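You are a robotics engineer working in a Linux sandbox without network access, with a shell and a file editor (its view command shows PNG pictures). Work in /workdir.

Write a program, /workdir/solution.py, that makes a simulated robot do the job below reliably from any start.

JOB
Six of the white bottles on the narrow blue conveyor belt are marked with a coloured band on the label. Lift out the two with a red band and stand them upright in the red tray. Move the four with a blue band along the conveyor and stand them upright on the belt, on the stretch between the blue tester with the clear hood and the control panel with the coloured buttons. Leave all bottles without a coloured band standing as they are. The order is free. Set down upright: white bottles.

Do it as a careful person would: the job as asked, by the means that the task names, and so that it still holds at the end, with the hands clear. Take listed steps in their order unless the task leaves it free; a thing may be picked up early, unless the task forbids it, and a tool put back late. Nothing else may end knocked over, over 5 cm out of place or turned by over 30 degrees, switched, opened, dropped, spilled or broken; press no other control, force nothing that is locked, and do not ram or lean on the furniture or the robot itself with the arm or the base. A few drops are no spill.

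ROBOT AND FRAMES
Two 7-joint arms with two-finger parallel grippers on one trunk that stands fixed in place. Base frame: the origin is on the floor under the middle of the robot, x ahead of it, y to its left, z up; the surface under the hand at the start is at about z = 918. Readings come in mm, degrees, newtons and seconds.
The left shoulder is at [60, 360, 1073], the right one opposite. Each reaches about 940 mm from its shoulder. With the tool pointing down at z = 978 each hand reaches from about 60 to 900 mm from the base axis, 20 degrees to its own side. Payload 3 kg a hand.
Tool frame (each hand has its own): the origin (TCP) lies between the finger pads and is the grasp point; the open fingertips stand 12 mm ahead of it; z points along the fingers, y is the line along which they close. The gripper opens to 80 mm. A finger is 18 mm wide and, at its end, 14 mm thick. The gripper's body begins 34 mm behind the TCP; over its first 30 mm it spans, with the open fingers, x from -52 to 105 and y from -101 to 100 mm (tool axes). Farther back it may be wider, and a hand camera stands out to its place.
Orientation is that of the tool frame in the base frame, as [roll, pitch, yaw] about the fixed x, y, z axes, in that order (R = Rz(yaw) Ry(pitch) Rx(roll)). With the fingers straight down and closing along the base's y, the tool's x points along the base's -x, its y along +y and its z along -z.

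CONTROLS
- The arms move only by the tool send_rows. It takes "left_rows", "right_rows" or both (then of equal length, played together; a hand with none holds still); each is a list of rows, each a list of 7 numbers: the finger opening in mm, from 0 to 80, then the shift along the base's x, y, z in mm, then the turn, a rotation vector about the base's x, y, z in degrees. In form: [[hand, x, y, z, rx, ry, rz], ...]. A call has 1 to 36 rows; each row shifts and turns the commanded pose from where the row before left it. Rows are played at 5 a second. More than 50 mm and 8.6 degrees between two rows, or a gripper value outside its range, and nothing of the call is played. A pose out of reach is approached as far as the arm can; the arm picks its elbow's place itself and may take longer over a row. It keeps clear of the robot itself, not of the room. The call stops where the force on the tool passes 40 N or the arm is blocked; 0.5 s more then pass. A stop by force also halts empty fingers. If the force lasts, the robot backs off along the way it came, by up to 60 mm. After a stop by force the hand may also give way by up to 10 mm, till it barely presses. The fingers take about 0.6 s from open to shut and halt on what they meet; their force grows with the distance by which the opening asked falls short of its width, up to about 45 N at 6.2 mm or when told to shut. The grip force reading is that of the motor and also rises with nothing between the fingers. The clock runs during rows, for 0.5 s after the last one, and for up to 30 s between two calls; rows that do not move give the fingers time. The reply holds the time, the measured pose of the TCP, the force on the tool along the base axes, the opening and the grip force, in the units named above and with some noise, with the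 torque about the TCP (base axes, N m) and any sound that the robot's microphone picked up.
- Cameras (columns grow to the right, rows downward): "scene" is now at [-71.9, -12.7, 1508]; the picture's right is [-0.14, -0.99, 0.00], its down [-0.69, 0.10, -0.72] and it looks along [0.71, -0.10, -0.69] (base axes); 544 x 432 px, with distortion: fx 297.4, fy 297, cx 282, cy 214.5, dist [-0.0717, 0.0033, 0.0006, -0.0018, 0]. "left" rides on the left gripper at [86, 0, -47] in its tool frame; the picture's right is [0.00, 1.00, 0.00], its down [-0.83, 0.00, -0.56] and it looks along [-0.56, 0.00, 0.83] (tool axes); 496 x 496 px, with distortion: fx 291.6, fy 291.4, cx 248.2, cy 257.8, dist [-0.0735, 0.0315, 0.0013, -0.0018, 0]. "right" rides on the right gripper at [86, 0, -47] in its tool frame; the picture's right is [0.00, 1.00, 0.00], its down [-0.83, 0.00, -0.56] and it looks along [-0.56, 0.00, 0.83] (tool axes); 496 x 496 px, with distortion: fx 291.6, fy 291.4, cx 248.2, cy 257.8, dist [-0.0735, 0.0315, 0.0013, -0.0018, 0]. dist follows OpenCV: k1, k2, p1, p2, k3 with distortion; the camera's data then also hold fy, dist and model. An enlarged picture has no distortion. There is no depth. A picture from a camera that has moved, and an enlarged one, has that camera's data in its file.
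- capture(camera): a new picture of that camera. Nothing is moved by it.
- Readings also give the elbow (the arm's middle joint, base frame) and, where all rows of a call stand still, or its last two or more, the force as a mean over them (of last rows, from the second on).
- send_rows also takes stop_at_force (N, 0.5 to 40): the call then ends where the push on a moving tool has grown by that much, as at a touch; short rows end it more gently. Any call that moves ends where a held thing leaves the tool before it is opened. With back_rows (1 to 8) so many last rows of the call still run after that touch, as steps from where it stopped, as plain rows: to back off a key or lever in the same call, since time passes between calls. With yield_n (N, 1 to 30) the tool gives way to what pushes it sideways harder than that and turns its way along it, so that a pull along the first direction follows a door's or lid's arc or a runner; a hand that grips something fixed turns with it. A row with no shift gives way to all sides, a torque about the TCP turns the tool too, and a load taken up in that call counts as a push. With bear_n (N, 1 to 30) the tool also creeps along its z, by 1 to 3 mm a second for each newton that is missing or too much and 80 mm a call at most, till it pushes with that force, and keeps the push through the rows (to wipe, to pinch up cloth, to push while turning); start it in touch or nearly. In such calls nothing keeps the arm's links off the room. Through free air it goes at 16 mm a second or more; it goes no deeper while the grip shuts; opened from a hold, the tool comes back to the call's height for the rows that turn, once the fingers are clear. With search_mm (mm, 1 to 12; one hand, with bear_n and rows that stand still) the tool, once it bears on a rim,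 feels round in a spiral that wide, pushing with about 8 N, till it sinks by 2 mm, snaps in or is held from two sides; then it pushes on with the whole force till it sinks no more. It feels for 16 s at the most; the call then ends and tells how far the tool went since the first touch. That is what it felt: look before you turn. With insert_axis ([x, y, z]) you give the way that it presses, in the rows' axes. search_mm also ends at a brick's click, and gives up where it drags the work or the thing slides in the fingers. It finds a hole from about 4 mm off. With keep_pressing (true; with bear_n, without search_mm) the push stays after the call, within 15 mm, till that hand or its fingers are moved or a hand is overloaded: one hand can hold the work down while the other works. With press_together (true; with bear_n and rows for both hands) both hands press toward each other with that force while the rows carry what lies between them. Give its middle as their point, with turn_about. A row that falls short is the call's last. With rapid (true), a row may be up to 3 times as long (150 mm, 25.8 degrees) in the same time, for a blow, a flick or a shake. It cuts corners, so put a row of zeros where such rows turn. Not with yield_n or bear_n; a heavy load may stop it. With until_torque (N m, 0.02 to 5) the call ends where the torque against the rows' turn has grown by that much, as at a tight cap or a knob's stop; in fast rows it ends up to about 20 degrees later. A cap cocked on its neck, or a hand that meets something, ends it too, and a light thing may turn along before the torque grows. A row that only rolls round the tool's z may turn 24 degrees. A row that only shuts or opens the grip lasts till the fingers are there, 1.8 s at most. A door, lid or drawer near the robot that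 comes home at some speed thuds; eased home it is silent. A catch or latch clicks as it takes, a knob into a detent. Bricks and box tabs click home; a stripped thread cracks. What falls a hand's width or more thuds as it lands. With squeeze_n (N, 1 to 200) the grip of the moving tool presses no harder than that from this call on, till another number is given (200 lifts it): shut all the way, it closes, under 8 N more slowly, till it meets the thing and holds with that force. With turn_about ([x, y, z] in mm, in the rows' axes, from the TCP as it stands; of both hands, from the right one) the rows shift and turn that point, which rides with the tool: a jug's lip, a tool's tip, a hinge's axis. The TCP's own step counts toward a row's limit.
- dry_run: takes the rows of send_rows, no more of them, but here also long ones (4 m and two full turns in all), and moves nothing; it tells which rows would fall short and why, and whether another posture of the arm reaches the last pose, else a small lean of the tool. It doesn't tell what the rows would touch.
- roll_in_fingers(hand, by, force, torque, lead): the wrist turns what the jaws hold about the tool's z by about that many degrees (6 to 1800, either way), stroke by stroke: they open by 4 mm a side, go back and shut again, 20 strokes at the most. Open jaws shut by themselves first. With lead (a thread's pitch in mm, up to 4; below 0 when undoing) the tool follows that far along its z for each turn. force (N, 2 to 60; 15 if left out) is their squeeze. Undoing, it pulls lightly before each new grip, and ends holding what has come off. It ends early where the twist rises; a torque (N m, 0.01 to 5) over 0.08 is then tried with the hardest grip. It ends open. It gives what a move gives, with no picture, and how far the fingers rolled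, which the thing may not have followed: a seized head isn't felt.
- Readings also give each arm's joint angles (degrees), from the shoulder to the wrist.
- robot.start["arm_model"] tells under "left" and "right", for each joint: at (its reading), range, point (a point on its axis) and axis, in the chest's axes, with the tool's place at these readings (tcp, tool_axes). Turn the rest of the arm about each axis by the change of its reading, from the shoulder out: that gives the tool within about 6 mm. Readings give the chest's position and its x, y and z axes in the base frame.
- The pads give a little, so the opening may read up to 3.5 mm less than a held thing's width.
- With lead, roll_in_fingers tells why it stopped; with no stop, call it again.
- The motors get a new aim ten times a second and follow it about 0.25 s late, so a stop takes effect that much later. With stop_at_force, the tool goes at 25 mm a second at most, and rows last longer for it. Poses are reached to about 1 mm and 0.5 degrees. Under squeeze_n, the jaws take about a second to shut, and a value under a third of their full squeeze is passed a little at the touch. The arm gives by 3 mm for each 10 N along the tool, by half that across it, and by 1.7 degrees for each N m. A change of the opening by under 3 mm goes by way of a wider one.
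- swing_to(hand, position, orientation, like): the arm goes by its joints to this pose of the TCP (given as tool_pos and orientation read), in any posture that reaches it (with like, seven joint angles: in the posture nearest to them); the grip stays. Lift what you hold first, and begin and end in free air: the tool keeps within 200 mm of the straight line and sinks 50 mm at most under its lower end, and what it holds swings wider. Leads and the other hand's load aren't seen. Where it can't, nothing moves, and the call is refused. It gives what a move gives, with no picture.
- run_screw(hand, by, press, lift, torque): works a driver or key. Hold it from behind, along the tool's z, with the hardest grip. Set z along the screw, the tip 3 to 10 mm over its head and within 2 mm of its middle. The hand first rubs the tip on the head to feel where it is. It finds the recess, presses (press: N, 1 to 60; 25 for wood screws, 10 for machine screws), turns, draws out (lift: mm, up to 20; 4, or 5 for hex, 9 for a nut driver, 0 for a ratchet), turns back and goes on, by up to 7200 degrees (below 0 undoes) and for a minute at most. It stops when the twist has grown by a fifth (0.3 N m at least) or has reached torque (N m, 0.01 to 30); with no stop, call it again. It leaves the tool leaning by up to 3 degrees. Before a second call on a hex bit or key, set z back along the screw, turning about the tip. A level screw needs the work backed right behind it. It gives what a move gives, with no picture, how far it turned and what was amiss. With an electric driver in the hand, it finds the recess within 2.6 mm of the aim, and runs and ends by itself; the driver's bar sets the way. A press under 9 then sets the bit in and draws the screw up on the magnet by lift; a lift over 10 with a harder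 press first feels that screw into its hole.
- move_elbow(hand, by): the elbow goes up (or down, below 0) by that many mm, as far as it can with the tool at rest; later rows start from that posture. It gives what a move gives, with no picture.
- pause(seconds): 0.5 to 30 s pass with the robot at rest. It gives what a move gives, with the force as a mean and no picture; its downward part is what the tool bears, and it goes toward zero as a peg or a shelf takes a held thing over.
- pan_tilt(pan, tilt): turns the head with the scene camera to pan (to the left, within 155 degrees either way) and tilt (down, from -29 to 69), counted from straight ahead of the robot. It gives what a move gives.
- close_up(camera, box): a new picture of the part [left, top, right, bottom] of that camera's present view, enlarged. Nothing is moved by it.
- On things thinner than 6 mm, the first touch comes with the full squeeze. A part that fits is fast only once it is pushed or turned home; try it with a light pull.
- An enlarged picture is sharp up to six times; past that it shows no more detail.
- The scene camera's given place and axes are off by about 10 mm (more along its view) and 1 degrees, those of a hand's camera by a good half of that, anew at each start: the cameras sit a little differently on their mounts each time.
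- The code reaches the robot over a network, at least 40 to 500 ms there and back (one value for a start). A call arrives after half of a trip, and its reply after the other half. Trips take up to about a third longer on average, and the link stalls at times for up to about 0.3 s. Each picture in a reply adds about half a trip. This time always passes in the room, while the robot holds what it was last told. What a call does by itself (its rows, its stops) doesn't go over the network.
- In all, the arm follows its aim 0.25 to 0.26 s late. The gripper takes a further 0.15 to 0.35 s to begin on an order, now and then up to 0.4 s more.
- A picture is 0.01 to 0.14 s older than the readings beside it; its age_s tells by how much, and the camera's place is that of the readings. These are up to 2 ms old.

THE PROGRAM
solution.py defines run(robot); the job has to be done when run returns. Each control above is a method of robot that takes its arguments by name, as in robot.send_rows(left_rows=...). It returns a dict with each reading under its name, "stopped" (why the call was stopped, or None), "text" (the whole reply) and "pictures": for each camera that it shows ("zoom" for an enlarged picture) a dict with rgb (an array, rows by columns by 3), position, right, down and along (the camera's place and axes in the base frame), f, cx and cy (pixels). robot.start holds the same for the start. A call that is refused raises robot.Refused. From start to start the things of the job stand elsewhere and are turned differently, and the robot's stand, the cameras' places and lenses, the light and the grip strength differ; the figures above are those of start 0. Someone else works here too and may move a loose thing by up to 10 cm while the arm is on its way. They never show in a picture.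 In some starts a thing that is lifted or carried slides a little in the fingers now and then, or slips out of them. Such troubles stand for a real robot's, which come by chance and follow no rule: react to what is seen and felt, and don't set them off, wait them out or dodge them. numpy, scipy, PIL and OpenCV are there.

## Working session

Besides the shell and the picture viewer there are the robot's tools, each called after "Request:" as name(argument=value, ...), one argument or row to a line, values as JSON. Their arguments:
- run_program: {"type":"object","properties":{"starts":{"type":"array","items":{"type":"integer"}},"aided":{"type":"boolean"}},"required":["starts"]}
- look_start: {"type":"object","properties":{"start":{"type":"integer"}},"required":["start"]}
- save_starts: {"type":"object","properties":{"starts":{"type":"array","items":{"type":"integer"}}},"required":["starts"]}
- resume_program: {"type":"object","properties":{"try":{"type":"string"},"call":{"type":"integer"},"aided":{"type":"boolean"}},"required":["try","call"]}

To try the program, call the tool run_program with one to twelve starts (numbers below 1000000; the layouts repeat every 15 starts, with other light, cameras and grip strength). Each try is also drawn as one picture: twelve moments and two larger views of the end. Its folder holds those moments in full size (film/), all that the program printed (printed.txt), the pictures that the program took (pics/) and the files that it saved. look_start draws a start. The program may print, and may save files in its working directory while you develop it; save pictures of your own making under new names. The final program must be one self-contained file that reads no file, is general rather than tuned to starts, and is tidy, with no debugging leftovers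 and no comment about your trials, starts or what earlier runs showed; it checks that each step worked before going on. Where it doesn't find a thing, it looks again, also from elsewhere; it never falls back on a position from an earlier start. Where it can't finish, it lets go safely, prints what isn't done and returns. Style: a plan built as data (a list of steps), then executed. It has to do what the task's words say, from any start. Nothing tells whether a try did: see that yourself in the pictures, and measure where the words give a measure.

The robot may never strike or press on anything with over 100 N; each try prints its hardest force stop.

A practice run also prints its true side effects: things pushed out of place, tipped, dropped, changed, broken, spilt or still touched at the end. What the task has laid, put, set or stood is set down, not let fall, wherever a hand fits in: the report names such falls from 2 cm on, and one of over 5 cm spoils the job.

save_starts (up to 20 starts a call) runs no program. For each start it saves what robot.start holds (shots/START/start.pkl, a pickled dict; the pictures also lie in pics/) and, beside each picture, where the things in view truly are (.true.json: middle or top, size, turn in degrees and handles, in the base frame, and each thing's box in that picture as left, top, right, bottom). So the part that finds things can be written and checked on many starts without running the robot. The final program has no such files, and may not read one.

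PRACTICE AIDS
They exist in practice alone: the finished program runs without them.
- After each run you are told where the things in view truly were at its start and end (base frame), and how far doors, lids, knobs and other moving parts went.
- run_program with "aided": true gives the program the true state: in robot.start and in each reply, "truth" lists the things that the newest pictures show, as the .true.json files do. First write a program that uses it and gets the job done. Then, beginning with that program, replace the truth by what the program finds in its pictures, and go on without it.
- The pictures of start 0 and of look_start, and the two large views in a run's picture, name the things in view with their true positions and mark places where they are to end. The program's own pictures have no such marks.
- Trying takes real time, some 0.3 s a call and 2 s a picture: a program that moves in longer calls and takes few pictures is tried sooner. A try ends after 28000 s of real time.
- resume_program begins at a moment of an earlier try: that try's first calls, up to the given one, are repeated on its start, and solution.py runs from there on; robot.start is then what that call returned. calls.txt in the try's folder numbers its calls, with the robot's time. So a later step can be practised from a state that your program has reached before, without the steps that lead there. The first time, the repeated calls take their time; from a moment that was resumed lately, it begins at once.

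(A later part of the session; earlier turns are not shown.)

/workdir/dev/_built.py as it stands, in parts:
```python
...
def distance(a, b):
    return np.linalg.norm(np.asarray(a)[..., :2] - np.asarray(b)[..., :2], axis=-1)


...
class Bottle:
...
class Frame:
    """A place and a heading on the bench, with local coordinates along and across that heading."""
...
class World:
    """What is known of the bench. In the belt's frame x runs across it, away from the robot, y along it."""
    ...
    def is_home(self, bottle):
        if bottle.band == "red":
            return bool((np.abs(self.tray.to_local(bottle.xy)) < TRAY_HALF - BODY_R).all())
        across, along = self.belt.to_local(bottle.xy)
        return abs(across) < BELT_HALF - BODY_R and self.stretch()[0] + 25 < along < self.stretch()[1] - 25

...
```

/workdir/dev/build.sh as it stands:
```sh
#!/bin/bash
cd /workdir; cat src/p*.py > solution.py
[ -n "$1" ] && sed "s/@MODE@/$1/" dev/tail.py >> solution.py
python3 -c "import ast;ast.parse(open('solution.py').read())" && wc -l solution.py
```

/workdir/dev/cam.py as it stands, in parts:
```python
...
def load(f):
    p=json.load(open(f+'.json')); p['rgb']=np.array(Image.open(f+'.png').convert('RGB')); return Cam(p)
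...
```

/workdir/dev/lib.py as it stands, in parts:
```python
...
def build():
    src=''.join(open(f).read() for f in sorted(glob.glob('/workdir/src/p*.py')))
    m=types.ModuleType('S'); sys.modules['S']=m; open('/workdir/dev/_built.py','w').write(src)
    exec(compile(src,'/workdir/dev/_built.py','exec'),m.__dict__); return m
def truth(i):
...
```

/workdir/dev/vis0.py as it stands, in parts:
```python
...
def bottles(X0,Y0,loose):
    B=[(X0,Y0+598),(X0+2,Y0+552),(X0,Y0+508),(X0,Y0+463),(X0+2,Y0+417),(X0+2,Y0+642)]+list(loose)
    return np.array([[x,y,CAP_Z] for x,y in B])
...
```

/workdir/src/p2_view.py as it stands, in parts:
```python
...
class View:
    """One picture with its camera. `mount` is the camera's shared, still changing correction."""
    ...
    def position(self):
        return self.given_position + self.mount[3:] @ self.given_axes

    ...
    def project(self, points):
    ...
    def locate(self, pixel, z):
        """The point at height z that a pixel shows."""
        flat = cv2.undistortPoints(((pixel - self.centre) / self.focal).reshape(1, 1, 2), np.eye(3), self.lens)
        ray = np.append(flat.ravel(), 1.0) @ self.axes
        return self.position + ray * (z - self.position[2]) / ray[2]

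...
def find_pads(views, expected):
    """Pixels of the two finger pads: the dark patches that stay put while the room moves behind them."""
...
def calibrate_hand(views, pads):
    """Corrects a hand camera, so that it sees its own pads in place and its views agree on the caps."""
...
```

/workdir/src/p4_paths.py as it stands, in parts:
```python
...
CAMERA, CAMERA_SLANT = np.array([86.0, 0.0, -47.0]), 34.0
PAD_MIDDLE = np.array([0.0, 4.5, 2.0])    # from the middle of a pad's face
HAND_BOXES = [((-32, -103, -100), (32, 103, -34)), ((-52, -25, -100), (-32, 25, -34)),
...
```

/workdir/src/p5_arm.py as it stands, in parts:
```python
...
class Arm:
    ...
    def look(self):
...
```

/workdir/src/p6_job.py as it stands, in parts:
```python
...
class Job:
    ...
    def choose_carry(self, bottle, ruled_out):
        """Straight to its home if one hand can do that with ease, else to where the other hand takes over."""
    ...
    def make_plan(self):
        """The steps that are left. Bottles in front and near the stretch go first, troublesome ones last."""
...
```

Request:
run_program(
  starts=[0,9,10],
  aided=true,
)

```text
start 0: the program ran to its end; ended at 63 s after 28 calls; force stops 0; side effects: none; picture: runs/007_start0/film.png
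truly, at the start (base frame, mm): reject bottle middle [720.0, 178.0, 966.0], turned 90.0 degrees; red reject tray top [249.0, -150.0, 921.0], turned -96.0 degrees; reject bottle middle [714.0, -106.0, 966.0], turned 177.0 degrees; sample bottle middle [723.0, -27.0, 966.0], turned 120.0 degrees; belt's infeed stretch top [720.0, -330.0, 920.0], turned 0.0 degrees; sample bottle middle [720.0, 43.0, 966.0], turned -90.0 degrees; sample bottle middle [720.0, 133.0, 966.0], turned 180.0 degrees; sample bottle middle [720.0, 268.0, 966.0], turned 0.0 degrees; gold cap middle [554.0, 318.0, 1011.0], turned -96.0 degrees; gold cap middle [615.0, 318.0, 1011.0], turned -113.0 degrees; gold cap middle [496.0, 321.0, 1011.0], turned -89.0 degrees; gold cap middle [720.0, 268.0, 1009.0], turned 0.0 degrees; gold cap middle [722.0, 222.0, 1009.0], turned -63.0 degrees; white bottle middle [554.0, 318.0, 968.0], turned -96.0 degrees; white bottle middle [615.0, 318.0, 968.0], turned -113.0 degrees; gold cap middle [616.0, 400.0, 1011.0], turned -90.0 degrees
truly, at the end (base frame, mm): reject bottle middle [720.0, 178.0, 966.0], turned 90.0 degrees; red reject tray top [249.0, -150.0, 921.0], turned -96.0 degrees; reject bottle middle [714.0, -106.0, 966.0], turned 177.0 degrees; sample bottle middle [723.0, -27.0, 966.0], turned 120.0 degrees; belt's infeed stretch top [720.0, -330.0, 920.0], turned 0.0 degrees; sample bottle middle [720.0, 43.0, 966.0], turned -90.0 degrees; sample bottle middle [720.0, 133.0, 966.0], turned 180.0 degrees; sample bottle middle [720.0, 268.0, 966.0], turned 0.0 degrees; speed dial middle [595.0, -575.0, 986.0], turned to 45.0 degrees (shut 0.0, open 90.0); gold cap middle [496.0, 478.0, 1011.0], turned -87.0 degrees; start button middle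 [507.0, -565.0, 982.0], slid to -0.0 (shut 0.0, open 4.0); stop gate middle [778.0, -544.0, 981.0], turned to 0.0 degrees (shut 0.0, open 90.0); gold cap middle [497.0, 401.0, 1011.0], turned -103.0 degrees; direction switch middle [595.0, -665.0, 986.0], turned to 0.0 degrees (shut 0.0, open 90.0); stop button middle [507.0, -630.0, 982.0], slid to -0.0 (shut 0.0, open 4.0); gold cap middle [554.0, 482.0, 1011.0], turned -112.0 degrees
truly, parts that move: start button slides from 0 (shut) to 4 (open) mm: -0 at the start, -0 to -0 on the way, -0 at the end; stop button slides from 0 (shut) to 4 (open) mm: -0 at the start, -0 to -0 on the way, -0 at the end; jog button slides from 0 (shut) to 4 (open) mm: -0 at the start, -0 to -0 on the way, -0 at the end; test button slides from 0 (shut) to 4 (open) mm: -0 at the start, -0 to -0 on the way, -0 at the end; tester hood turns from 0 (shut) to 95 (open) degrees: -0 at the start, -0 to -0 on the way, -0 at the end; speed dial turns from 0 (shut) to 90 (open) degrees: 45 at the start, 45 to 45 on the way, 45 at the end; stop gate turns from 0 (shut) to 90 (open) degrees: 0 at the start, 0 to 0 on the way, 0 at the end; direction switch turns from 0 (shut) to 90 (open) degrees: 0 at the start, 0 to 0 on the way, 0 at the end
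MAP belt Frame(origin=array([717.,   0.]), angle=np.float64(-8.881784197001252e-16)) tester -79.99805045643159 panel -520.112277845416 tray Frame(origin=array([ 244.90782466, -148.78956712]), angle=np.float64(83.0))
MAP ['red@[720.0, 177.6]', 'blue@[717.5, 133.0]', 'blue@[718.8, 42.6]', 'blue@[719.7, 267.9]', 'blue@[723.1, -28.3]', 'red@[714.7, -108.6]'] 24
MAP mounts [[-0.16, -0.27, 0.93, 0.96, -2.51, -0.19], [0.46, -0.04, 0.43, -4.11, -0.26, -10.98]] [-0.44, 0.32, -0.8, -7.24, 17.35, 26.77]

start 9: the program ran to its end; ended at 50 s after 28 calls; force stops 0; side effects: none; picture: runs/007_start9/film.png
truly, at the start (base frame, mm): reject bottle middle [770.0, 228.0, 966.0], turned 90.0 degrees; red reject tray top [443.0, -228.0, 921.0], turned 54.0 degrees; reject bottle middle [713.0, 62.0, 964.0], turned -20.0 degrees; sample bottle middle [819.0, -12.0, 964.0], turned -175.0 degrees; belt's infeed stretch top [770.0, -280.0, 920.0], turned 0.0 degrees; sample bottle middle [770.0, 93.0, 966.0], turned -90.0 degrees; sample bottle middle [770.0, 183.0, 966.0], turned 180.0 degrees; sample bottle middle [770.0, 318.0, 966.0], turned 0.0 degrees; red reject tray middle [443.0, -228.0, 935.0], turned 54.0 degrees; gold cap middle [546.0, 371.0, 1011.0], turned -89.0 degrees; gold cap middle [604.0, 368.0, 1011.0], turned -96.0 degrees; white bottle middle [546.0, 371.0, 968.0], turned -89.0 degrees; gold cap middle [547.0, 451.0, 1011.0], turned -103.0 degrees; gold cap middle [665.0, 368.0, 1011.0], turned -113.0 degrees; white bottle middle [604.0, 368.0, 968.0], turned -96.0 degrees; gold cap middle [605.0, 452.0, 1011.0], turned -70.0 degrees
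truly, at the end (base frame, mm): reject bottle middle [770.0, 228.0, 966.0], turned 90.0 degrees; red reject tray top [443.0, -228.0, 921.0], turned 54.0 degrees; reject bottle middle [713.0, 62.0, 964.0], turned -20.0 degrees; sample bottle middle [819.0, -12.0, 964.0], turned -175.0 degrees; belt's infeed stretch top [770.0, -280.0, 920.0], turned 0.0 degrees; sample bottle middle [770.0, 93.0, 966.0], turned -90.0 degrees; sample bottle middle [770.0, 183.0, 966.0], turned 180.0 degrees; sample bottle middle [770.0, 318.0, 966.0], turned 0.0 degrees; speed dial middle [645.0, -525.0, 986.0], turned to 45.0 degrees (shut 0.0, open 90.0); start button middle [557.0, -515.0, 982.0], slid to -0.0 (shut 0.0, open 4.0); stop gate middle [828.0, -494.0, 981.0], turned to 0.0 degrees (shut 0.0, open 90.0); gold cap middle [546.0, 528.0, 1011.0], turned -87.0 degrees; direction switch middle [645.0, -615.0, 986.0], turned to 0.0 degrees (shut 0.0, open 90.0); stop button middle [557.0, -580.0, 982.0], slid to -0.0 (shut 0.0, open 4.0); gold cap middle [547.0, 451.0, 1011.0], turned -103.0 degrees; white bottle middle [546.0, 528.0, 968.0], turned -87.0 degrees
truly, parts that move: start button slides from 0 (shut) to 4 (open) mm: -0 at the start, -0 to -0 on the way, -0 at the end; stop button slides from 0 (shut) to 4 (open) mm: -0 at the start, -0 to -0 on the way, -0 at the end; jog button slides from 0 (shut) to 4 (open) mm: -0 at the start, -0 to -0 on the way, -0 at the end; test button slides from 0 (shut) to 4 (open) mm: -0 at the start, -0 to -0 on the way, -0 at the end; tester hood turns from 0 (shut) to 95 (open) degrees: -0 at the start, -0 to -0 on the way, -0 at the end; speed dial turns from 0 (shut) to 90 (open) degrees: 45 at the start, 45 to 45 on the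 way, 45 at the end; stop gate turns from 0 (shut) to 90 (open) degrees: 0 at the start, 0 to 0 on the way, 0 at the end; direction switch turns from 0 (shut) to 90 (open) degrees: 0 at the start, 0 to 0 on the way, 0 at the end
MAP belt Frame(origin=array([770.,   0.]), angle=np.float64(0.14999999999999902)) tester -29.004694906765494 panel -469.50698113869066 tray Frame(origin=array([ 442.10307802, -227.24481031]), angle=np.float64(54.0))
MAP ['blue@[770.2, 318.4]', 'red@[714.3, 62.4]', 'blue@[771.6, 94.5]', 'blue@[769.8, 183.2]', 'red@[769.8, 228.4]', 'blue@[823.4, -12.1]'] 23
MAP mounts [[0.03, -0.57, 0.12, 0.34, -1.1, 7.45], [-0.57, -0.14, 0.82, 3.81, 3.03, 4.54]] [-0.22, 0.48, 0.19, -0.1, 11.83, -7.21]

start 10: the program ran to its end; ended at 57 s after 28 calls; force stops 0; side effects: none; picture: runs/007_start10/film.png
truly, at the start (base frame, mm): reject bottle middle [820.0, 228.0, 966.0], turned 90.0 degrees; red reject tray top [550.0, -183.0, 921.0], turned 25.0 degrees; reject bottle middle [773.0, 59.0, 964.0], turned 82.0 degrees; sample bottle middle [820.0, -52.0, 966.0], turned -39.0 degrees; belt's infeed stretch top [820.0, -280.0, 920.0], turned 0.0 degrees; sample bottle middle [820.0, 93.0, 966.0], turned -90.0 degrees; sample bottle middle [820.0, 183.0, 966.0], turned 180.0 degrees; sample bottle middle [820.0, 318.0, 966.0], turned 0.0 degrees; gold cap middle [596.0, 371.0, 1011.0], turned -89.0 degrees; white bottle middle [596.0, 371.0, 968.0], turned -89.0 degrees; gold cap middle [654.0, 368.0, 1011.0], turned -96.0 degrees; gold cap middle [597.0, 451.0, 1011.0], turned -103.0 degrees; red reject tray middle [550.0, -183.0, 935.0], turned 25.0 degrees; white bottle middle [654.0, 368.0, 968.0], turned -96.0 degrees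; white bottle middle [597.0, 451.0, 968.0], turned -103.0 degrees; gold cap middle [655.0, 452.0, 1011.0], turned -70.0 degrees
truly, at the end (base frame, mm): reject bottle middle [820.0, 228.0, 966.0], turned 90.0 degrees; red reject tray top [550.0, -183.0, 921.0], turned 25.0 degrees; reject bottle middle [773.0, 59.0, 964.0], turned 82.0 degrees; sample bottle middle [820.0, -52.0, 966.0], turned -39.0 degrees; belt's infeed stretch top [820.0, -280.0, 920.0], turned 0.0 degrees; sample bottle middle [820.0, 93.0, 966.0], turned -90.0 degrees; sample bottle middle [820.0, 183.0, 966.0], turned 180.0 degrees; sample bottle middle [820.0, 318.0, 966.0], turned 0.0 degrees; speed dial middle [695.0, -525.0, 986.0], turned to 45.0 degrees (shut 0.0, open 90.0); start button middle [607.0, -515.0, 982.0], slid to -0.0 (shut 0.0, open 4.0); stop gate middle [878.0, -494.0, 981.0], turned to 0.0 degrees (shut 0.0, open 90.0); direction switch middle [695.0, -615.0, 986.0], turned to 0.0 degrees (shut 0.0, open 90.0); stop button middle [607.0, -580.0, 982.0], slid to -0.0 (shut 0.0, open 4.0); gold cap middle [596.0, 528.0, 1011.0], turned -87.0 degrees; jog button middle [607.0, -645.0, 982.0], slid to -0.0 (shut 0.0, open 4.0); gold cap middle [597.0, 451.0, 1011.0], turned -103.0 degrees
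truly, parts that move: start button slides from 0 (shut) to 4 (open) mm: -0 at the start, -0 to -0 on the way, -0 at the end; stop button slides from 0 (shut) to 4 (open) mm: -0 at the start, -0 to -0 on the way, -0 at the end; jog button slides from 0 (shut) to 4 (open) mm: -0 at the start, -0 to -0 on the way, -0 at the end; test button slides from 0 (shut) to 4 (open) mm: -0 at the start, -0 to -0 on the way, -0 at the end; speed dial turns from 0 (shut) to 90 (open) degrees: 45 at the start, 45 to 45 on the way, 45 at the end; stop gate turns from 0 (shut) to 90 (open) degrees: 0 at the start, 0 to 0 on the way, 0 at the end; direction switch turns from 0 (shut) to 90 (open) degrees: 0 at the start, 0 to 0 on the way, 0 at the end
MAP belt Frame(origin=array([820.,   0.]), angle=np.float64(-8.881784197001252e-16)) tester -29.999714421622034 panel -468.31732693487487 tray Frame(origin=array([ 553.06600885, -185.93739367]), angle=np.float64(24.0))
MAP ['blue@[819.3, 319.7]', 'red@[819.0, 229.2]', 'red@[774.0, 59.4]', 'blue@[821.0, 182.9]', 'blue@[820.8, 92.6]', 'blue@[820.5, -51.4]'] 24
MAP mounts [[0.21, -0.39, 0.24, 0.34, 2.35, 10.94], [0.7, 0.08, 0.37, 5.12, -0.99, 3.94]] [-1.09, 0.64, -0.74, -3.72, 2.95, 22.19]
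```

```bash
cd /workdir; ls runs/007_start0 runs/007_start0/pics; cat runs/007_start0/calls.txt; python3 - <<'E'
import pickle
log=pickle.load(open('runs/007_start0/log.pkl','rb'))
for n,k,r in log[:12]:
    print(n, {a:(len(b) if isinstance(b,list) else b) for a,b in k.items()}, list(r.keys())[:6])
print(log[-1][2]['truth'].keys() if isinstance(log[-1][2]['truth'],dict) else log[-1][2]['truth'][:2])
E
```

```text
runs/007_start0:
calls.txt
film
film.png
log.pkl
pics
printed.txt
solution.py

runs/007_start0/pics:
000_left.json
000_left.png
000_right.json
000_right.png
000_scene.json
000_scene.png
005_scene.json
005_scene.png
006_zoom.json
006_zoom.png
007_zoom.json
007_zoom.png
010_left.json
010_left.png
012_left.json
012_left.png
015_left.json
015_left.png
017_left.json
017_left.png
022_right.json
022_right.png
024_right.json
024_right.png
027_right.json
027_right.png
029_right.json
029_right.png
032_right.json
032_right.png
034_right.json
034_right.png
035_scene.json
035_scene.png
1 3.3 s send_rows
2 6.8 s send_rows
3 8.4 s pan_tilt
4 8.9 s capture
5 9.9 s close_up
6 11.0 s close_up
7 16.4 s send_rows
8 16.9 s capture
9 20.1 s send_rows
10 20.7 s capture
11 23.8 s send_rows
12 24.3 s capture
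13 27.4 s send_rows
14 27.9 s capture
15 33.0 s send_rows
16 38.6 s send_rows
17 39.2 s capture
18 42.4 s send_rows
19 42.9 s capture
20 46.0 s send_rows
21 46.6 s capture
22 49.6 s send_rows
23 50.2 s capture
24 56.0 s send_rows
25 56.6 s capture
26 60.2 s send_rows
27 60.8 s capture
28 62.6 s capture
send_rows {'left_rows': 12} ['stopped', 'text', 'clock', 'left_tool_pos', 'left_orientation', 'left_wrist_force']
send_rows {'right_rows': 12} ['stopped', 'text', 'clock', 'left_tool_pos', 'left_orientation', 'left_wrist_force']
pan_tilt {'pan': 0, 'tilt': 44} ['stopped', 'text', 'clock', 'left_tool_pos', 'left_orientation', 'left_wrist_force']
capture {'camera': 'scene'} ['stopped', 'text', 'taken', 'truth', 'pictures']
close_up {'camera': 'scene', 'box': 4} ['stopped', 'text', '2.98 times; it has an f, cx and cy of its own', 'truth', 'pictures']
close_up {'camera': 'scene', 'box': 4} ['stopped', 'text', '3.08 times; it has an f, cx and cy of its own', 'truth', 'pictures']
send_rows {'left_rows': 19} ['stopped', 'text', 'clock', 'left_tool_pos', 'left_orientation', 'left_wrist_force']
capture {'camera': 'left'} ['stopped', 'text', 'taken', 'truth', 'pictures']
send_rows {'left_rows': 8} ['stopped', 'text', 'clock', 'left_tool_pos', 'left_orientation', 'left_wrist_force']
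capture {'camera': 'left'} ['stopped', 'text', 'taken', 'truth', 'pictures']
send_rows {'left_rows': 8} ['stopped', 'text', 'clock', 'left_tool_pos', 'left_orientation', 'left_wrist_force']
capture {'camera': 'left'} ['stopped', 'text', 'taken', 'truth', 'pictures']
[{'name': 'reject bottle', 'centre': [720.0, 178.0, 966.0], 'size': [35.0, 35.0, 93.0], 'yaw': 90.0, 'tilt': 0, 'foot_top_z': [920.0, 1013.0]}, {'name': 'red reject tray', 'top': [249.0, -150.0, 921.0], 'size': [188.0, 128.0], 'yaw': -96.0}]
```

View /workdir/runs/007_start0/film.png

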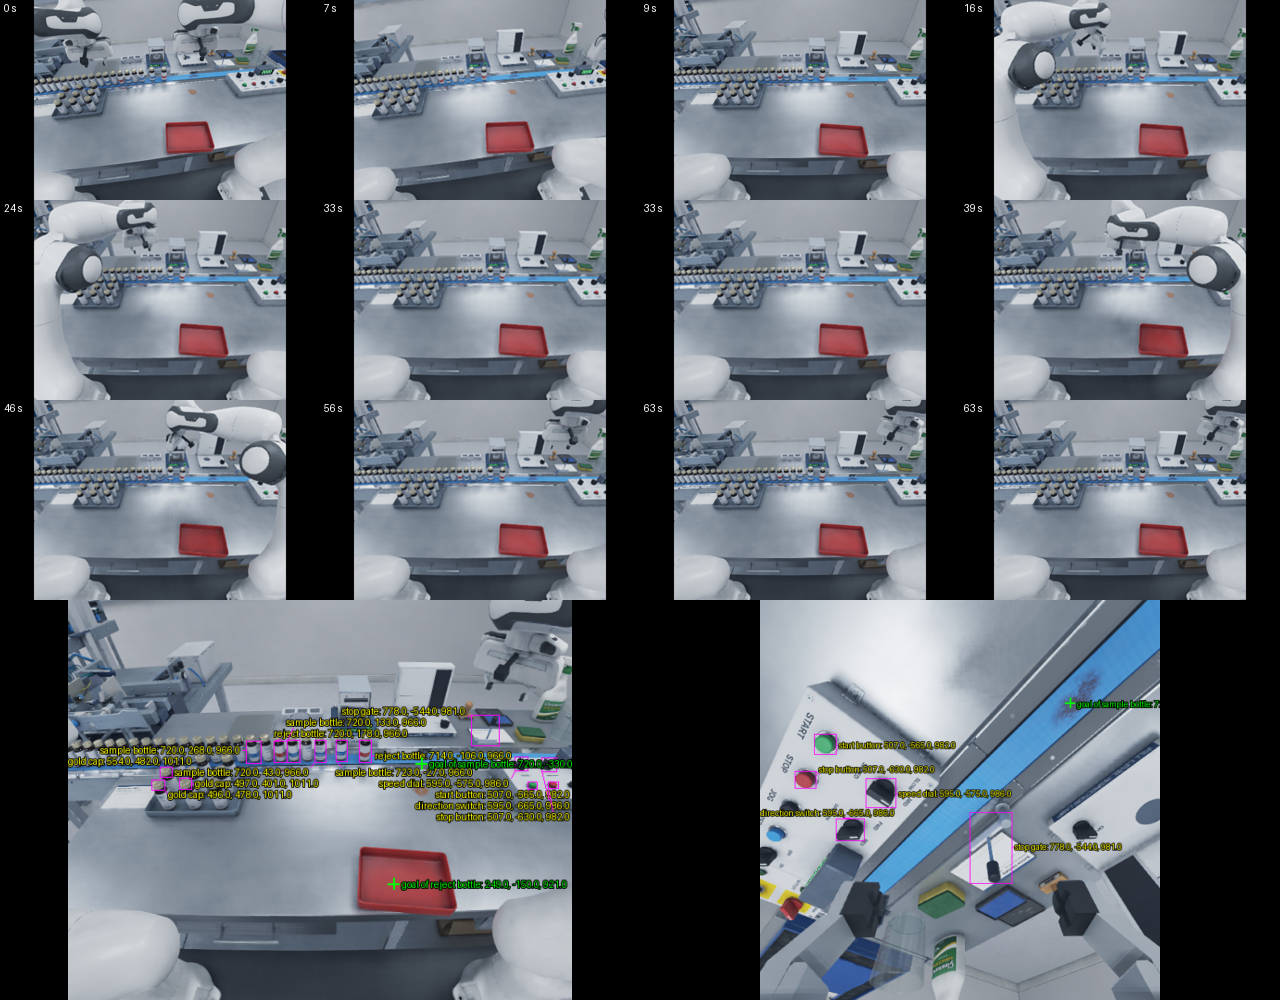

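```bash
cd /workdir; cat >> dev/lib.py <<'E'

def load_run(d):
    """log entries with pictures filled in; also the last readings before each call"""
    import os
    log=pickle.load(open(d+'/log.pkl','rb'))
    files=sorted(f[:-4] for f in glob.glob(d+'/pics/*.png') if not os.path.basename(f).startswith('000'))
    k=0; out=[]; last=None
    for n,a,r in log:
        if 'left_tool_pos' in r: last=r
        f=None
        if r.get('pictures'):
            f=files[k]; k+=1
        out.append(dict(name=n,args=a,reply=r,file=f,last=last))
    return out
def view_of(S,e,mount):
    from PIL import Image
    cam=list(e['reply']['pictures'])[0]
    p=dict(e['reply']['pictures'][cam]); p['rgb']=np.array(Image.open(e['file']+'.png').convert('RGB'))
    class R:
        start=e['last']
        def capture(s,camera): return {'pictures':{camera:p}}
    if cam in('left','right'):
        a=S.Arm(R(),cam); a.mount=mount; v=a.look(); v.arm=a; v.rgb=p['rgb']; return v
    v=S.View(p,mount); v.rgb=p['rgb']; return v
E
cat > dev/t4.py <<'E'
import sys,time; sys.path.insert(0,'dev')
from lib import *; S=build(); import cv2
from scipy.optimize import least_squares
for d in sys.argv[1:]:
    i=int(d.split('start')[1]); T=truth(i); L=load_run(d)
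    B=np.array([[*b[:2],1008.5+(2 if b[0]<T['X0']-90 else 0 if abs(b[0]-T['X0'])<20 else -2)] for b in T['B']])
    for hand in('left','right'):
        m=np.zeros(6)
        vs=[view_of(S,e,m) for e in L if e['file'] and e['file'].endswith(hand)][:4]
        pads=vs[0].arm.pads(); pp=S.find_pads(vs,pads)
        ok=S.calibrate_hand(vs,pads); est=m.copy()
        pairs=[]
        for v in vs:
            for c in v.caps:
                p=v.locate(c.pixel,1008.5); j=S.distance(B,p).argmin()
                if S.distance(B[j],p)<9 and c.fit>0.7 and j not in(6,7) and (j<8 or j>=len(B)-9): pairs.append((v,c.pixel,B[j]))
        def f(x): m[:]=x; return np.concatenate([v.project(b)-px for v,px,b in pairs])
        r=least_squares(f,m.copy(),loss='soft_l1',f_scale=.5); m[:]=r.x
        a=vs[0].arm; loc=None
        if pp is not None:
            # where do the pad pixels lie in the tool frame (at tool x=0)?
            loc=[]
            for px in pp:
                v=vs[0]; q=v.locate(px,v.position[2]-50); o=a.pose.turn.inv().apply(v.position-a.pose.position); dr=a.pose.turn.inv().apply(q-v.position)
                loc.append(o+dr*(-o[0]/dr[0]))
            loc=np.array(loc).ravel()
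        print(i,hand,ok,'est',est,'true',m,'n',len(pairs),'res %.2f'%np.median(np.abs(r.fun)),'w',a.width,'pads',loc)
E
python3 dev/t4.py runs/007_start*
```

```text
0 left True est [-0.16 -0.27  0.93  0.96 -2.51 -0.19] true [-0.11 -0.23  0.63  1.23 -2.9  -0.04] n 18 res 0.21 w 79.9 pads [  0.   -45.92   4.96   0.    45.32   2.35]
0 right True est [  0.46  -0.04   0.43  -4.11  -0.26 -10.98] true [ 0.53  0.04 -0.2  -3.43 -0.36 -7.9 ] n 16 res 0.21 w 79.8 pads [  0.   -45.97   6.52   0.    45.16   4.89]
10 left True est [ 0.21 -0.39  0.24  0.34  2.35 10.94] true [ 0.26 -0.27 -0.37  0.26  2.16 12.35] n 20 res 0.34 w 80.3 pads [  0.   -45.52   3.74   0.    45.74   2.83]
10 right True est [ 0.7   0.08  0.37  5.12 -0.99  3.94] true [ 0.85 -0.01  0.43  4.97 -1.95  3.74] n 17 res 0.15 w 80.0 pads [  0.   -45.9    3.26   0.    45.7    3.26]
9 left True est [ 0.03 -0.57  0.12  0.34 -1.1   7.45] true [ 0.07 -0.75 -0.01 -0.23 -1.47  8.47] n 21 res 0.30 w 80.0 pads [  0.   -46.27   4.79   0.    45.44   3.97]
9 right True est [-0.57 -0.14  0.82  3.81  3.03  4.54] true [-0.4  -0.02  0.08  4.32  1.14  5.22] n 16 res 0.26 w 79.9 pads [  0.   -45.95   4.69   0.    46.63   4.95]
```

```bash
cd /workdir; sed -i 's/PAD_MIDDLE = np.array(\[0.0, 4.5, 2.0\])/PAD_MIDDLE = np.array([0.0, 5.8, 4.0])/' src/p1_head.py src/p4_paths.py; python3 dev/t4.py runs/007_start*
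cat > dev/t5.py <<'E'
# planner on true layouts
import sys,time; sys.path.insert(0,'dev')
from lib import *; S=build()
def world_of(i):
    T=truth(i); w=S.World(); w.belt=S.Frame(np.array([T['X0'],0.]),0.); w.tester_y=T['Y0']+250; w.panel_y=T['Y0']-190
    w.tray=S.Frame(np.array(T['tray'][:2]),T['tray'][2])
    for x,y,b in T['B']:
        if y<760:
            o=S.Bottle(np.array([x,y]),1.); o.votes[b or 'plain']=1; w.bottles.append(o)
    return T,w
if __name__=='__main__':
  for i in map(int,sys.argv[1:]):
    T,w=world_of(i); j=S.Job.__new__(S.Job); j.world=w; j.setbacks={}
    print('layout',i,T['X0'],T['Y0'],T['tray'])
    for st in j.make_plan():
        if st.action!='bring': continue
        b=st.subject
        for k in range(3):
            if w.is_home(b): break
            t=time.time()
            try: c,g=j.choose_carry(b,set())
            except S.Trouble as e: print('   ',b.band,b.xy,'TROUBLE',e); break
            print(f"    {b.band:5s}{b.xy} {c.hand:5s} cost={c.cost:.1f} lean={c.lean} yaw={c.yaws[0]}->{c.yaws[-1]} to={c.places[-1].round()} zmax={c.places[:,2].max():.0f} n={len(c.places)} {time.time()-t:.1f}s")
            b.xy=c.places[-1,:2]
E
python3 dev/t5.py 0 1 2 3 4 5 6 7 8 9 10 11 12 13 14
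```

```text
0 left True est [-0.09 -0.29  0.98  0.88 -2.79  0.15] true [-0.11 -0.23  0.63  1.23 -2.9  -0.04] n 18 res 0.21 w 79.9 pads [ -0.   -45.92   4.96   0.    45.32   2.35]
0 right True est [  0.49  -0.02   0.42  -4.01  -0.42 -10.55] true [ 0.53  0.04 -0.2  -3.43 -0.36 -7.9 ] n 16 res 0.21 w 79.8 pads [  0.   -45.97   6.52   0.    45.16   4.89]
10 left True est [ 0.26 -0.44  0.16  0.08  1.93 12.31] true [ 0.26 -0.27 -0.37  0.26  2.16 12.35] n 20 res 0.34 w 80.3 pads [  0.   -45.52   3.74   0.    45.74   2.83]
10 right True est [ 0.76  0.09  0.34  5.2  -1.36  4.65] true [ 0.85 -0.01  0.43  4.97 -1.95  3.74] n 17 res 0.15 w 80.0 pads [  0.   -45.9    3.26   0.    45.7    3.26]
9 left True est [ 0.11 -0.57  0.13  0.33 -1.48  8.09] true [ 0.07 -0.75 -0.01 -0.23 -1.47  8.47] n 21 res 0.30 w 80.0 pads [  0.   -46.27   4.79   0.    45.44   3.97]
9 right True est [-0.51 -0.15  0.78  3.68  2.71  5.48] true [-0.4  -0.02  0.08  4.32  1.14  5.22] n 16 res 0.26 w 79.9 pads [  0.   -45.95   4.69   0.    46.63   4.95]
layout 0 720.0 -330.0 (249.0, -150.0, -96.0)
    red  [ 714. -106.] right cost=0.0 lean=0 yaw=0.0->0.0 to=[ 253. -108. 1056.] zmax=1056 n=61 6.9s
    blue [723. -27.] right cost=0.7 lean=0 yaw=-37.5->-37.5 to=[ 720. -398. 1023.] zmax=1023 n=53 3.6s
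    blue [720.  43.] right cost=3.4 lean=8 yaw=82.5->60.0 to=[ 720. -340. 1023.] zmax=1023 n=53 3.7s
    blue [720. 133.] right cost=12.1 lean=21 yaw=75.0->52.5 to=[ 720. -282. 1023.] zmax=1023 n=63 5.8s
    red  [720. 178.] left  cost=0.9 lean=0 yaw=-90.0->-90.0 to=[ 245. -192. 1028.] zmax=1056 n=82 7.2s
    blue [720. 268.] left  cost=1.5 lean=0 yaw=-90.0->-45.0 to=[ 620.   20. 1023.] zmax=1023 n=39 3.5s
    blue [620.  20.] right cost=0.5 lean=0 yaw=-52.5->-52.5 to=[ 720. -224. 1023.] zmax=1023 n=36 1.8s
layout 1 770.0 -280.0 (305.0, -207.0, -107.0)
    blue [762. -19.] right cost=2.3 lean=8 yaw=37.5->37.5 to=[ 770. -348. 1023.] zmax=1023 n=46 2.1s
    red  [770.  48.] left  cost=4.1 lean=8 yaw=-60.0->-60.0 to=[ 317. -167. 1056.] zmax=1056 n=71 4.6s
    blue [770.  93.] right cost=14.8 lean=27 yaw=67.5->-60.0 to=[ 770. -290. 1023.] zmax=1023 n=53 2.3s
    blue [770. 183.] left  cost=0.9 lean=0 yaw=-90.0->-90.0 to=[ 670.  -20. 1023.] zmax=1023 n=36 2.3s
    blue [670. -20.] right cost=0.5 lean=0 yaw=-52.5->-52.5 to=[ 770. -232. 1023.] zmax=1023 n=32 2.2s
    red  [770. 228.] left  cost=0.9 lean=0 yaw=-90.0->-90.0 to=[ 293. -247. 1056.] zmax=1056 n=96 4.8s
    blue [770. 318.] left  cost=1.4 lean=0 yaw=-90.0->-45.0 to=[ 670.   20. 1023.] zmax=1023 n=45 3.8s
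    blue [670.  20.] right cost=0.5 lean=0 yaw=-52.5->-52.5 to=[ 770. -174. 1023.] zmax=1023 n=30 2.3s
layout 2 720.0 -330.0 (474.0, -369.0, -152.0)
    blue [714. -66.] right cost=0.4 lean=0 yaw=37.5->37.5 to=[ 720. -398. 1023.] zmax=1023 n=47 2.2s
    red  [720.  -2.] right cost=2.6 lean=0 yaw=105.0->97.5 to=[ 511. -349. 1056.] zmax=1056 n=58 3.9s
    blue [720.  43.] right cost=3.4 lean=8 yaw=82.5->60.0 to=[ 720. -340. 1023.] zmax=1023 n=53 3.0s
    blue [720. 133.] right cost=12.1 lean=21 yaw=75.0->52.5 to=[ 720. -282. 1023.] zmax=1023 n=63 5.7s
    red  [720. 178.] left  cost=0.9 lean=0 yaw=-90.0->-90.0 to=[ 580. -110. 1023.] zmax=1023 n=44 5.5s
    red  [ 580. -110.] right cost=0.0 lean=0 yaw=0.0->0.0 to=[ 437. -389. 1028.] zmax=1056 n=47 3.2s
    blue [720. 268.] left  cost=1.5 lean=0 yaw=-90.0->-45.0 to=[ 620.   20. 1023.] zmax=1023 n=39 2.9s
    blue [620.  20.] right cost=0.5 lean=0 yaw=-52.5->-52.5 to=[ 720. -224. 1023.] zmax=1023 n=36 1.5s
layout 3 770.0 -280.0 (369.0, 6.0, 87.0)
    blue [723. -30.] right cost=0.2 lean=0 yaw=-7.5->-7.5 to=[ 770. -348. 1023.] zmax=1023 n=43 2.4s
    red  [699.  42.] left  cost=0.0 lean=0 yaw=0.0->0.0 to=[ 367.  -36. 1028.] zmax=1056 n=47 4.3s
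    blue [783.  75.] left  cost=2.0 lean=8 yaw=-37.5->-37.5 to=[ 670.  -20. 1023.] zmax=1023 n=21 3.8s
    blue [670. -20.] right cost=0.5 lean=0 yaw=-52.5->-52.5 to=[ 770. -290. 1023.] zmax=1023 n=39 2.9s
    blue [770. 183.] left  cost=0.9 lean=0 yaw=-90.0->-90.0 to=[ 670.  -20. 1023.] zmax=1023 n=36 3.1s
    blue [670. -20.] right cost=0.5 lean=0 yaw=-52.5->-52.5 to=[ 770. -232. 1023.] zmax=1023 n=32 2.5s
    red  [770. 228.] left  cost=0.9 lean=0 yaw=-90.0->-90.0 to=[ 371.   48. 1056.] zmax=1056 n=58 3.6s
    blue [770. 318.] left  cost=1.4 lean=0 yaw=-90.0->-45.0 to=[ 670.   20. 1023.] zmax=1023 n=45 2.8s
    blue [670.  20.] right cost=0.5 lean=0 yaw=-52.5->-52.5 to=[ 770. -174. 1023.] zmax=1023 n=30 2.4s
layout 4 770.0 -280.0 (320.0, 17.0, 154.0)
    blue [772. -47.] right cost=1.8 lean=8 yaw=15.0->15.0 to=[ 770. -348. 1023.] zmax=1023 n=44 2.5s
    red  [779.  34.] left  cost=3.7 lean=8 yaw=-45.0->-45.0 to=[ 358.   -1. 1056.] zmax=1056 n=58 3.8s
    blue [770.  93.] right cost=14.8 lean=27 yaw=67.5->-60.0 to=[ 770. -290. 1023.] zmax=1023 n=53 4.0s
    blue [770. 183.] left  cost=0.9 lean=0 yaw=-90.0->-90.0 to=[ 670.  -20. 1023.] zmax=1023 n=36 1.6s
    blue [670. -20.] right cost=0.5 lean=0 yaw=-52.5->-52.5 to=[ 770. -232. 1023.] zmax=1023 n=32 1.3s
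    red  [770. 228.] left  cost=0.9 lean=0 yaw=-90.0->-90.0 to=[ 282.   35. 1056.] zmax=1056 n=75 3.0s
    blue [770. 318.] left  cost=1.4 lean=0 yaw=-90.0->-45.0 to=[ 670.   20. 1023.] zmax=1023 n=45 2.1s
    blue [670.  20.] right cost=0.5 lean=0 yaw=-52.5->-52.5 to=[ 770. -174. 1023.] zmax=1023 n=30 2.4s
layout 5 770.0 -380.0 (392.0, -265.0, 38.0)
    blue [ 771. -156.] right cost=0.1 lean=0 yaw=0.0->0.0 to=[ 770. -448. 1023.] zmax=1023 n=41 2.5s
    red  [777. -77.] right cost=2.1 lean=8 yaw=15.0->15.0 to=[ 359. -291. 1023.] zmax=1056 n=62 5.0s
    blue [770.  -7.] right cost=7.2 lean=15 yaw=67.5->52.5 to=[ 770. -390. 1023.] zmax=1023 n=53 3.9s
    blue [770.  83.] left  cost=3.1 lean=8 yaw=-67.5->-90.0 to=[ 650.  -50. 1023.] zmax=1023 n=28 4.3s
    blue [650. -50.] right cost=0.5 lean=0 yaw=-52.5->-52.5 to=[ 770. -332. 1023.] zmax=1023 n=41 1.7s
    red  [770. 128.] left  cost=1.8 lean=0 yaw=-90.0->-90.0 to=[ 425. -239. 1056.] zmax=1056 n=66 3.7s
    blue [770. 218.] left  cost=1.3 lean=0 yaw=-90.0->-45.0 to=[ 670.  -20. 1023.] zmax=1023 n=37 3.3s
    blue [670. -20.] right cost=0.5 lean=0 yaw=-52.5->-52.5 to=[ 770. -274. 1023.] zmax=1023 n=37 2.5s
layout 6 770.0 -330.0 (610.0, -197.0, -73.0)
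    red  [711. -31.] right cost=0.0 lean=0 yaw=0.0->0.0 to=[ 598. -157. 1035.] zmax=1056 n=25 3.1s
    blue [771. -59.] right cost=1.1 lean=8 yaw=15.0->15.0 to=[ 770. -398. 1023.] zmax=1023 n=49 2.7s
    blue [770.  43.] right cost=10.4 lean=21 yaw=67.5->52.5 to=[ 770. -340. 1023.] zmax=1023 n=53 2.4s
    blue [770. 133.] left  cost=1.6 lean=0 yaw=-90.0->-90.0 to=[ 670.   10. 1023.] zmax=1023 n=26 2.2s
    blue [670.  10.] right cost=0.5 lean=0 yaw=-52.5->-52.5 to=[ 770. -282. 1023.] zmax=1023 n=41 2.9s
    red  [770. 178.] left  cost=0.9 lean=0 yaw=-90.0->-90.0 to=[ 670.   10. 1023.] zmax=1023 n=28 4.0s
    red  [670.  10.] right cost=0.0 lean=0 yaw=0.0->0.0 to=[ 622. -237. 1035.] zmax=1056 n=42 2.7s
    blue [770. 268.] left  cost=1.5 lean=0 yaw=-90.0->-45.0 to=[ 670.   20. 1023.] zmax=1023 n=39 3.4s
    blue [670.  20.] right cost=0.5 lean=0 yaw=-52.5->-52.5 to=[ 770. -224. 1023.] zmax=1023 n=36 2.7s
layout 7 770.0 -230.0 (509.0, -115.0, 124.0)
    blue [775.  -5.] right cost=3.1 lean=15 yaw=22.5->22.5 to=[ 770. -298. 1023.] zmax=1023 n=42 2.1s
    red  [709.  98.] left  cost=0.0 lean=0 yaw=0.0->0.0 to=[ 532. -150. 1035.] zmax=1056 n=42 3.8s
    blue [770. 143.] left  cost=1.3 lean=0 yaw=-90.0->-90.0 to=[ 670.  -20. 1023.] zmax=1023 n=27 2.5s
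    blue [670. -20.] right cost=0.5 lean=0 yaw=-52.5->-52.5 to=[ 770. -240. 1023.] zmax=1023 n=33 2.6s
    blue [770. 233.] left  cost=0.9 lean=0 yaw=-90.0->-90.0 to=[ 670.   20. 1023.] zmax=1023 n=37 3.3s
    blue [670.  20.] right cost=0.5 lean=0 yaw=-52.5->-52.5 to=[ 770. -182. 1023.] zmax=1023 n=31 2.6s
    red  [770. 278.] left  cost=0.9 lean=0 yaw=-90.0->-90.0 to=[ 486.  -80. 1056.] zmax=1056 n=61 4.3s
    blue [770. 368.] left  cost=1.4 lean=0 yaw=-90.0->-45.0 to=[ 650.   50. 1023.] zmax=1023 n=48 4.5s
    blue [650.  50.] right cost=1.3 lean=8 yaw=-52.5->-52.5 to=[ 770. -124. 1023.] zmax=1023 n=29 2.9s
layout 8 770.0 -230.0 (437.0, 98.0, -13.0)
    red  [709.  29.] left  cost=0.0 lean=0 yaw=0.0->0.0 to=[ 396.  107. 1023.] zmax=1056 n=44 4.6s
    blue [770. 143.] left  cost=2.4 lean=0 yaw=-75.0->-75.0 to=[ 670.  -20. 1023.] zmax=1023 n=27 1.4s
    blue [670. -20.] right cost=0.0 lean=0 yaw=0.0->0.0 to=[ 770. -298. 1023.] zmax=1023 n=40 1.6s
    blue [831. 125.] left  cost=5.2 lean=15 yaw=-7.5->-7.5 to=[ 670.  -20. 1023.] zmax=1023 n=31 1.8s
    blue [670. -20.] right cost=0.5 lean=0 yaw=-52.5->-52.5 to=[ 770. -240. 1023.] zmax=1023 n=33 2.6s
    blue [770. 233.] left  cost=0.9 lean=0 yaw=-90.0->-90.0 to=[ 670.   20. 1023.] zmax=1023 n=37 2.5s
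    blue [670.  20.] right cost=0.5 lean=0 yaw=-52.5->-52.5 to=[ 770. -182. 1023.] zmax=1023 n=31 2.3s
    red  [770. 278.] left  cost=0.9 lean=0 yaw=-90.0->-90.0 to=[ 478.   89. 1056.] zmax=1056 n=51 3.5s
    blue [770. 368.] left  cost=1.4 lean=0 yaw=-90.0->-45.0 to=[ 650.   50. 1023.] zmax=1023 n=48 2.8s
    blue [650.  50.] right cost=1.3 lean=8 yaw=-52.5->-52.5 to=[ 770. -124. 1023.] zmax=1023 n=29 1.6s
layout 9 770.0 -280.0 (443.0, -228.0, 54.0)
    red  [713.  62.] left  cost=0.0 lean=0 yaw=0.0->0.0 to=[ 418. -262. 1023.] zmax=1056 n=58 5.3s
    blue [819. -12.] right cost=8.9 lean=21 yaw=15.0->7.5 to=[ 770. -348. 1023.] zmax=1023 n=52 0.9s
    blue [770.  93.] right cost=14.8 lean=27 yaw=67.5->-60.0 to=[ 770. -290. 1023.] zmax=1023 n=53 2.2s
    blue [770. 183.] left  cost=0.9 lean=0 yaw=-90.0->-90.0 to=[ 670.  -20. 1023.] zmax=1023 n=36 1.7s
    blue [670. -20.] right cost=0.5 lean=0 yaw=-52.5->-52.5 to=[ 770. -232. 1023.] zmax=1023 n=32 1.3s
    red  [770. 228.] left  cost=0.9 lean=0 yaw=-90.0->-90.0 to=[ 468. -194. 1056.] zmax=1056 n=69 2.6s
    blue [770. 318.] left  cost=1.4 lean=0 yaw=-90.0->-45.0 to=[ 670.   20. 1023.] zmax=1023 n=45 2.0s
    blue [670.  20.] right cost=0.5 lean=0 yaw=-52.5->-52.5 to=[ 770. -174. 1023.] zmax=1023 n=30 1.3s
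layout 10 820.0 -280.0 (550.0, -183.0, 25.0)
    blue [820. -52.] right cost=5.7 lean=15 yaw=15.0->15.0 to=[ 820. -348. 1023.] zmax=1023 n=43 1.1s
    red  [773.  59.] left  cost=2.6 lean=8 yaw=0.0->-22.5 to=[ 512. -201. 1023.] zmax=1056 n=52 2.4s
    blue [820.  93.] left  cost=12.2 lean=15 yaw=-60.0->-60.0 to=[ 680.    0. 1023.] zmax=1023 n=24 1.0s
    blue [680.   0.] right cost=1.6 lean=8 yaw=52.5->52.5 to=[ 820. -290. 1023.] zmax=1023 n=43 1.7s
    blue [820. 183.] left  cost=5.7 lean=8 yaw=-60.0->-82.5 to=[ 680.    0. 1023.] zmax=1023 n=35 1.4s
    blue [680.   0.] right cost=2.3 lean=8 yaw=52.5->52.5 to=[ 820. -232. 1023.] zmax=1023 n=37 1.2s
    red  [820. 228.] left  cost=5.5 lean=8 yaw=-67.5->-52.5 to=[ 588. -165. 1056.] zmax=1056 n=66 2.0s
    blue [820. 318.] left  cost=3.9 lean=0 yaw=-90.0->-45.0 to=[ 680.    0. 1023.] zmax=1023 n=48 2.1s
    blue [680.   0.] right cost=3.5 lean=8 yaw=52.5->52.5 to=[ 820. -174. 1023.] zmax=1023 n=31 1.1s
layout 11 770.0 -280.0 (471.0, -73.0, 96.0)
    blue [780. -34.] right cost=2.8 lean=15 yaw=0.0->0.0 to=[ 770. -348. 1023.] zmax=1023 n=46 2.2s
    red  [770.  48.] left  cost=4.1 lean=8 yaw=-60.0->-60.0 to=[ 475. -115. 1035.] zmax=1056 n=45 2.8s
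    blue [770.  93.] right cost=14.8 lean=27 yaw=67.5->-60.0 to=[ 770. -290. 1023.] zmax=1023 n=53 3.9s
    blue [770. 183.] left  cost=0.9 lean=0 yaw=-90.0->-90.0 to=[ 670.  -20. 1023.] zmax=1023 n=36 3.9s
    blue [670. -20.] right cost=0.5 lean=0 yaw=-52.5->-52.5 to=[ 770. -232. 1023.] zmax=1023 n=32 3.0s
    red  [770. 228.] left  cost=0.9 lean=0 yaw=-90.0->-90.0 to=[ 467.  -31. 1035.] zmax=1056 n=54 3.3s
    blue [770. 318.] left  cost=1.4 lean=0 yaw=-90.0->-45.0 to=[ 670.   20. 1023.] zmax=1023 n=45 3.9s
    blue [670.  20.] right cost=0.5 lean=0 yaw=-52.5->-52.5 to=[ 770. -174. 1023.] zmax=1023 n=30 2.2s
layout 12 770.0 -280.0 (412.0, -238.0, -134.0)
    blue [711.  34.] right cost=0.8 lean=8 yaw=0.0->0.0 to=[ 770. -348. 1023.] zmax=1023 n=52 4.1s
    red  [770.  48.] left  cost=4.1 lean=8 yaw=-60.0->-60.0 to=[ 441. -208. 1056.] zmax=1056 n=55 5.8s
    blue [770.  93.] right cost=14.8 lean=27 yaw=67.5->-60.0 to=[ 770. -290. 1023.] zmax=1023 n=53 4.4s
    blue [770. 183.] left  cost=0.9 lean=0 yaw=-90.0->-90.0 to=[ 670.  -20. 1023.] zmax=1023 n=36 3.1s
    blue [670. -20.] right cost=0.5 lean=0 yaw=-52.5->-52.5 to=[ 770. -232. 1023.] zmax=1023 n=32 2.1s
    red  [770. 228.] left  cost=0.9 lean=0 yaw=-90.0->-90.0 to=[ 383. -268. 1056.] zmax=1056 n=97 7.1s
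    blue [770. 318.] left  cost=1.4 lean=0 yaw=-90.0->-45.0 to=[ 670.   20. 1023.] zmax=1023 n=45 4.1s
    blue [670.  20.] right cost=0.5 lean=0 yaw=-52.5->-52.5 to=[ 770. -174. 1023.] zmax=1023 n=30 2.2s
layout 13 770.0 -280.0 (362.0, 76.0, 159.0)
    blue [700.  37.] right cost=0.8 lean=8 yaw=0.0->0.0 to=[ 770. -348. 1023.] zmax=1023 n=53 3.8s
    red  [764.  -6.] right cost=2.8 lean=15 yaw=0.0->0.0 to=[ 401.   61. 1056.] zmax=1056 n=49 4.9s
    blue [781.  68.] right cost=10.9 lean=21 yaw=30.0->52.5 to=[ 770. -290. 1023.] zmax=1023 n=51 1.3s
    blue [770. 183.] left  cost=0.9 lean=0 yaw=-90.0->-90.0 to=[ 670.  -20. 1023.] zmax=1023 n=36 2.2s
    blue [670. -20.] right cost=0.5 lean=0 yaw=-52.5->-52.5 to=[ 770. -232. 1023.] zmax=1023 n=32 2.0s
    red  [770. 228.] left  cost=0.9 lean=0 yaw=-90.0->-90.0 to=[ 323.   91. 1028.] zmax=1056 n=66 4.5s
    blue [770. 318.] left  cost=1.4 lean=0 yaw=-90.0->-45.0 to=[ 670.   20. 1023.] zmax=1023 n=45 3.8s
    blue [670.  20.] right cost=0.5 lean=0 yaw=-52.5->-52.5 to=[ 770. -174. 1023.] zmax=1023 n=30 2.1s
layout 14 770.0 -280.0 (396.0, -17.0, -29.0)
    blue [712. -22.] right cost=0.0 lean=0 yaw=0.0->0.0 to=[ 770. -348. 1023.] zmax=1023 n=45 3.2s
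    red  [770.  48.] left  cost=4.1 lean=8 yaw=-60.0->-60.0 to=[ 359.    3. 1023.] zmax=1056 n=60 3.8s
    blue [770.  93.] right cost=14.8 lean=27 yaw=67.5->-60.0 to=[ 770. -290. 1023.] zmax=1023 n=53 2.4s
    blue [770. 183.] left  cost=0.9 lean=0 yaw=-90.0->-90.0 to=[ 670.  -20. 1023.] zmax=1023 n=36 2.8s
    blue [670. -20.] right cost=0.5 lean=0 yaw=-52.5->-52.5 to=[ 770. -232. 1023.] zmax=1023 n=32 1.7s
    red  [770. 228.] left  cost=0.9 lean=0 yaw=-90.0->-90.0 to=[ 433.  -37. 1056.] zmax=1056 n=58 3.0s
    blue [770. 318.] left  cost=1.4 lean=0 yaw=-90.0->-45.0 to=[ 670.   20. 1023.] zmax=1023 n=45 3.4s
    blue [670.  20.] right cost=0.5 lean=0 yaw=-52.5->-52.5 to=[ 770. -174. 1023.] zmax=1023 n=30 2.5s
```

```bash
cd /workdir; dev/build.sh full
```

```text
1276 solution.py
```

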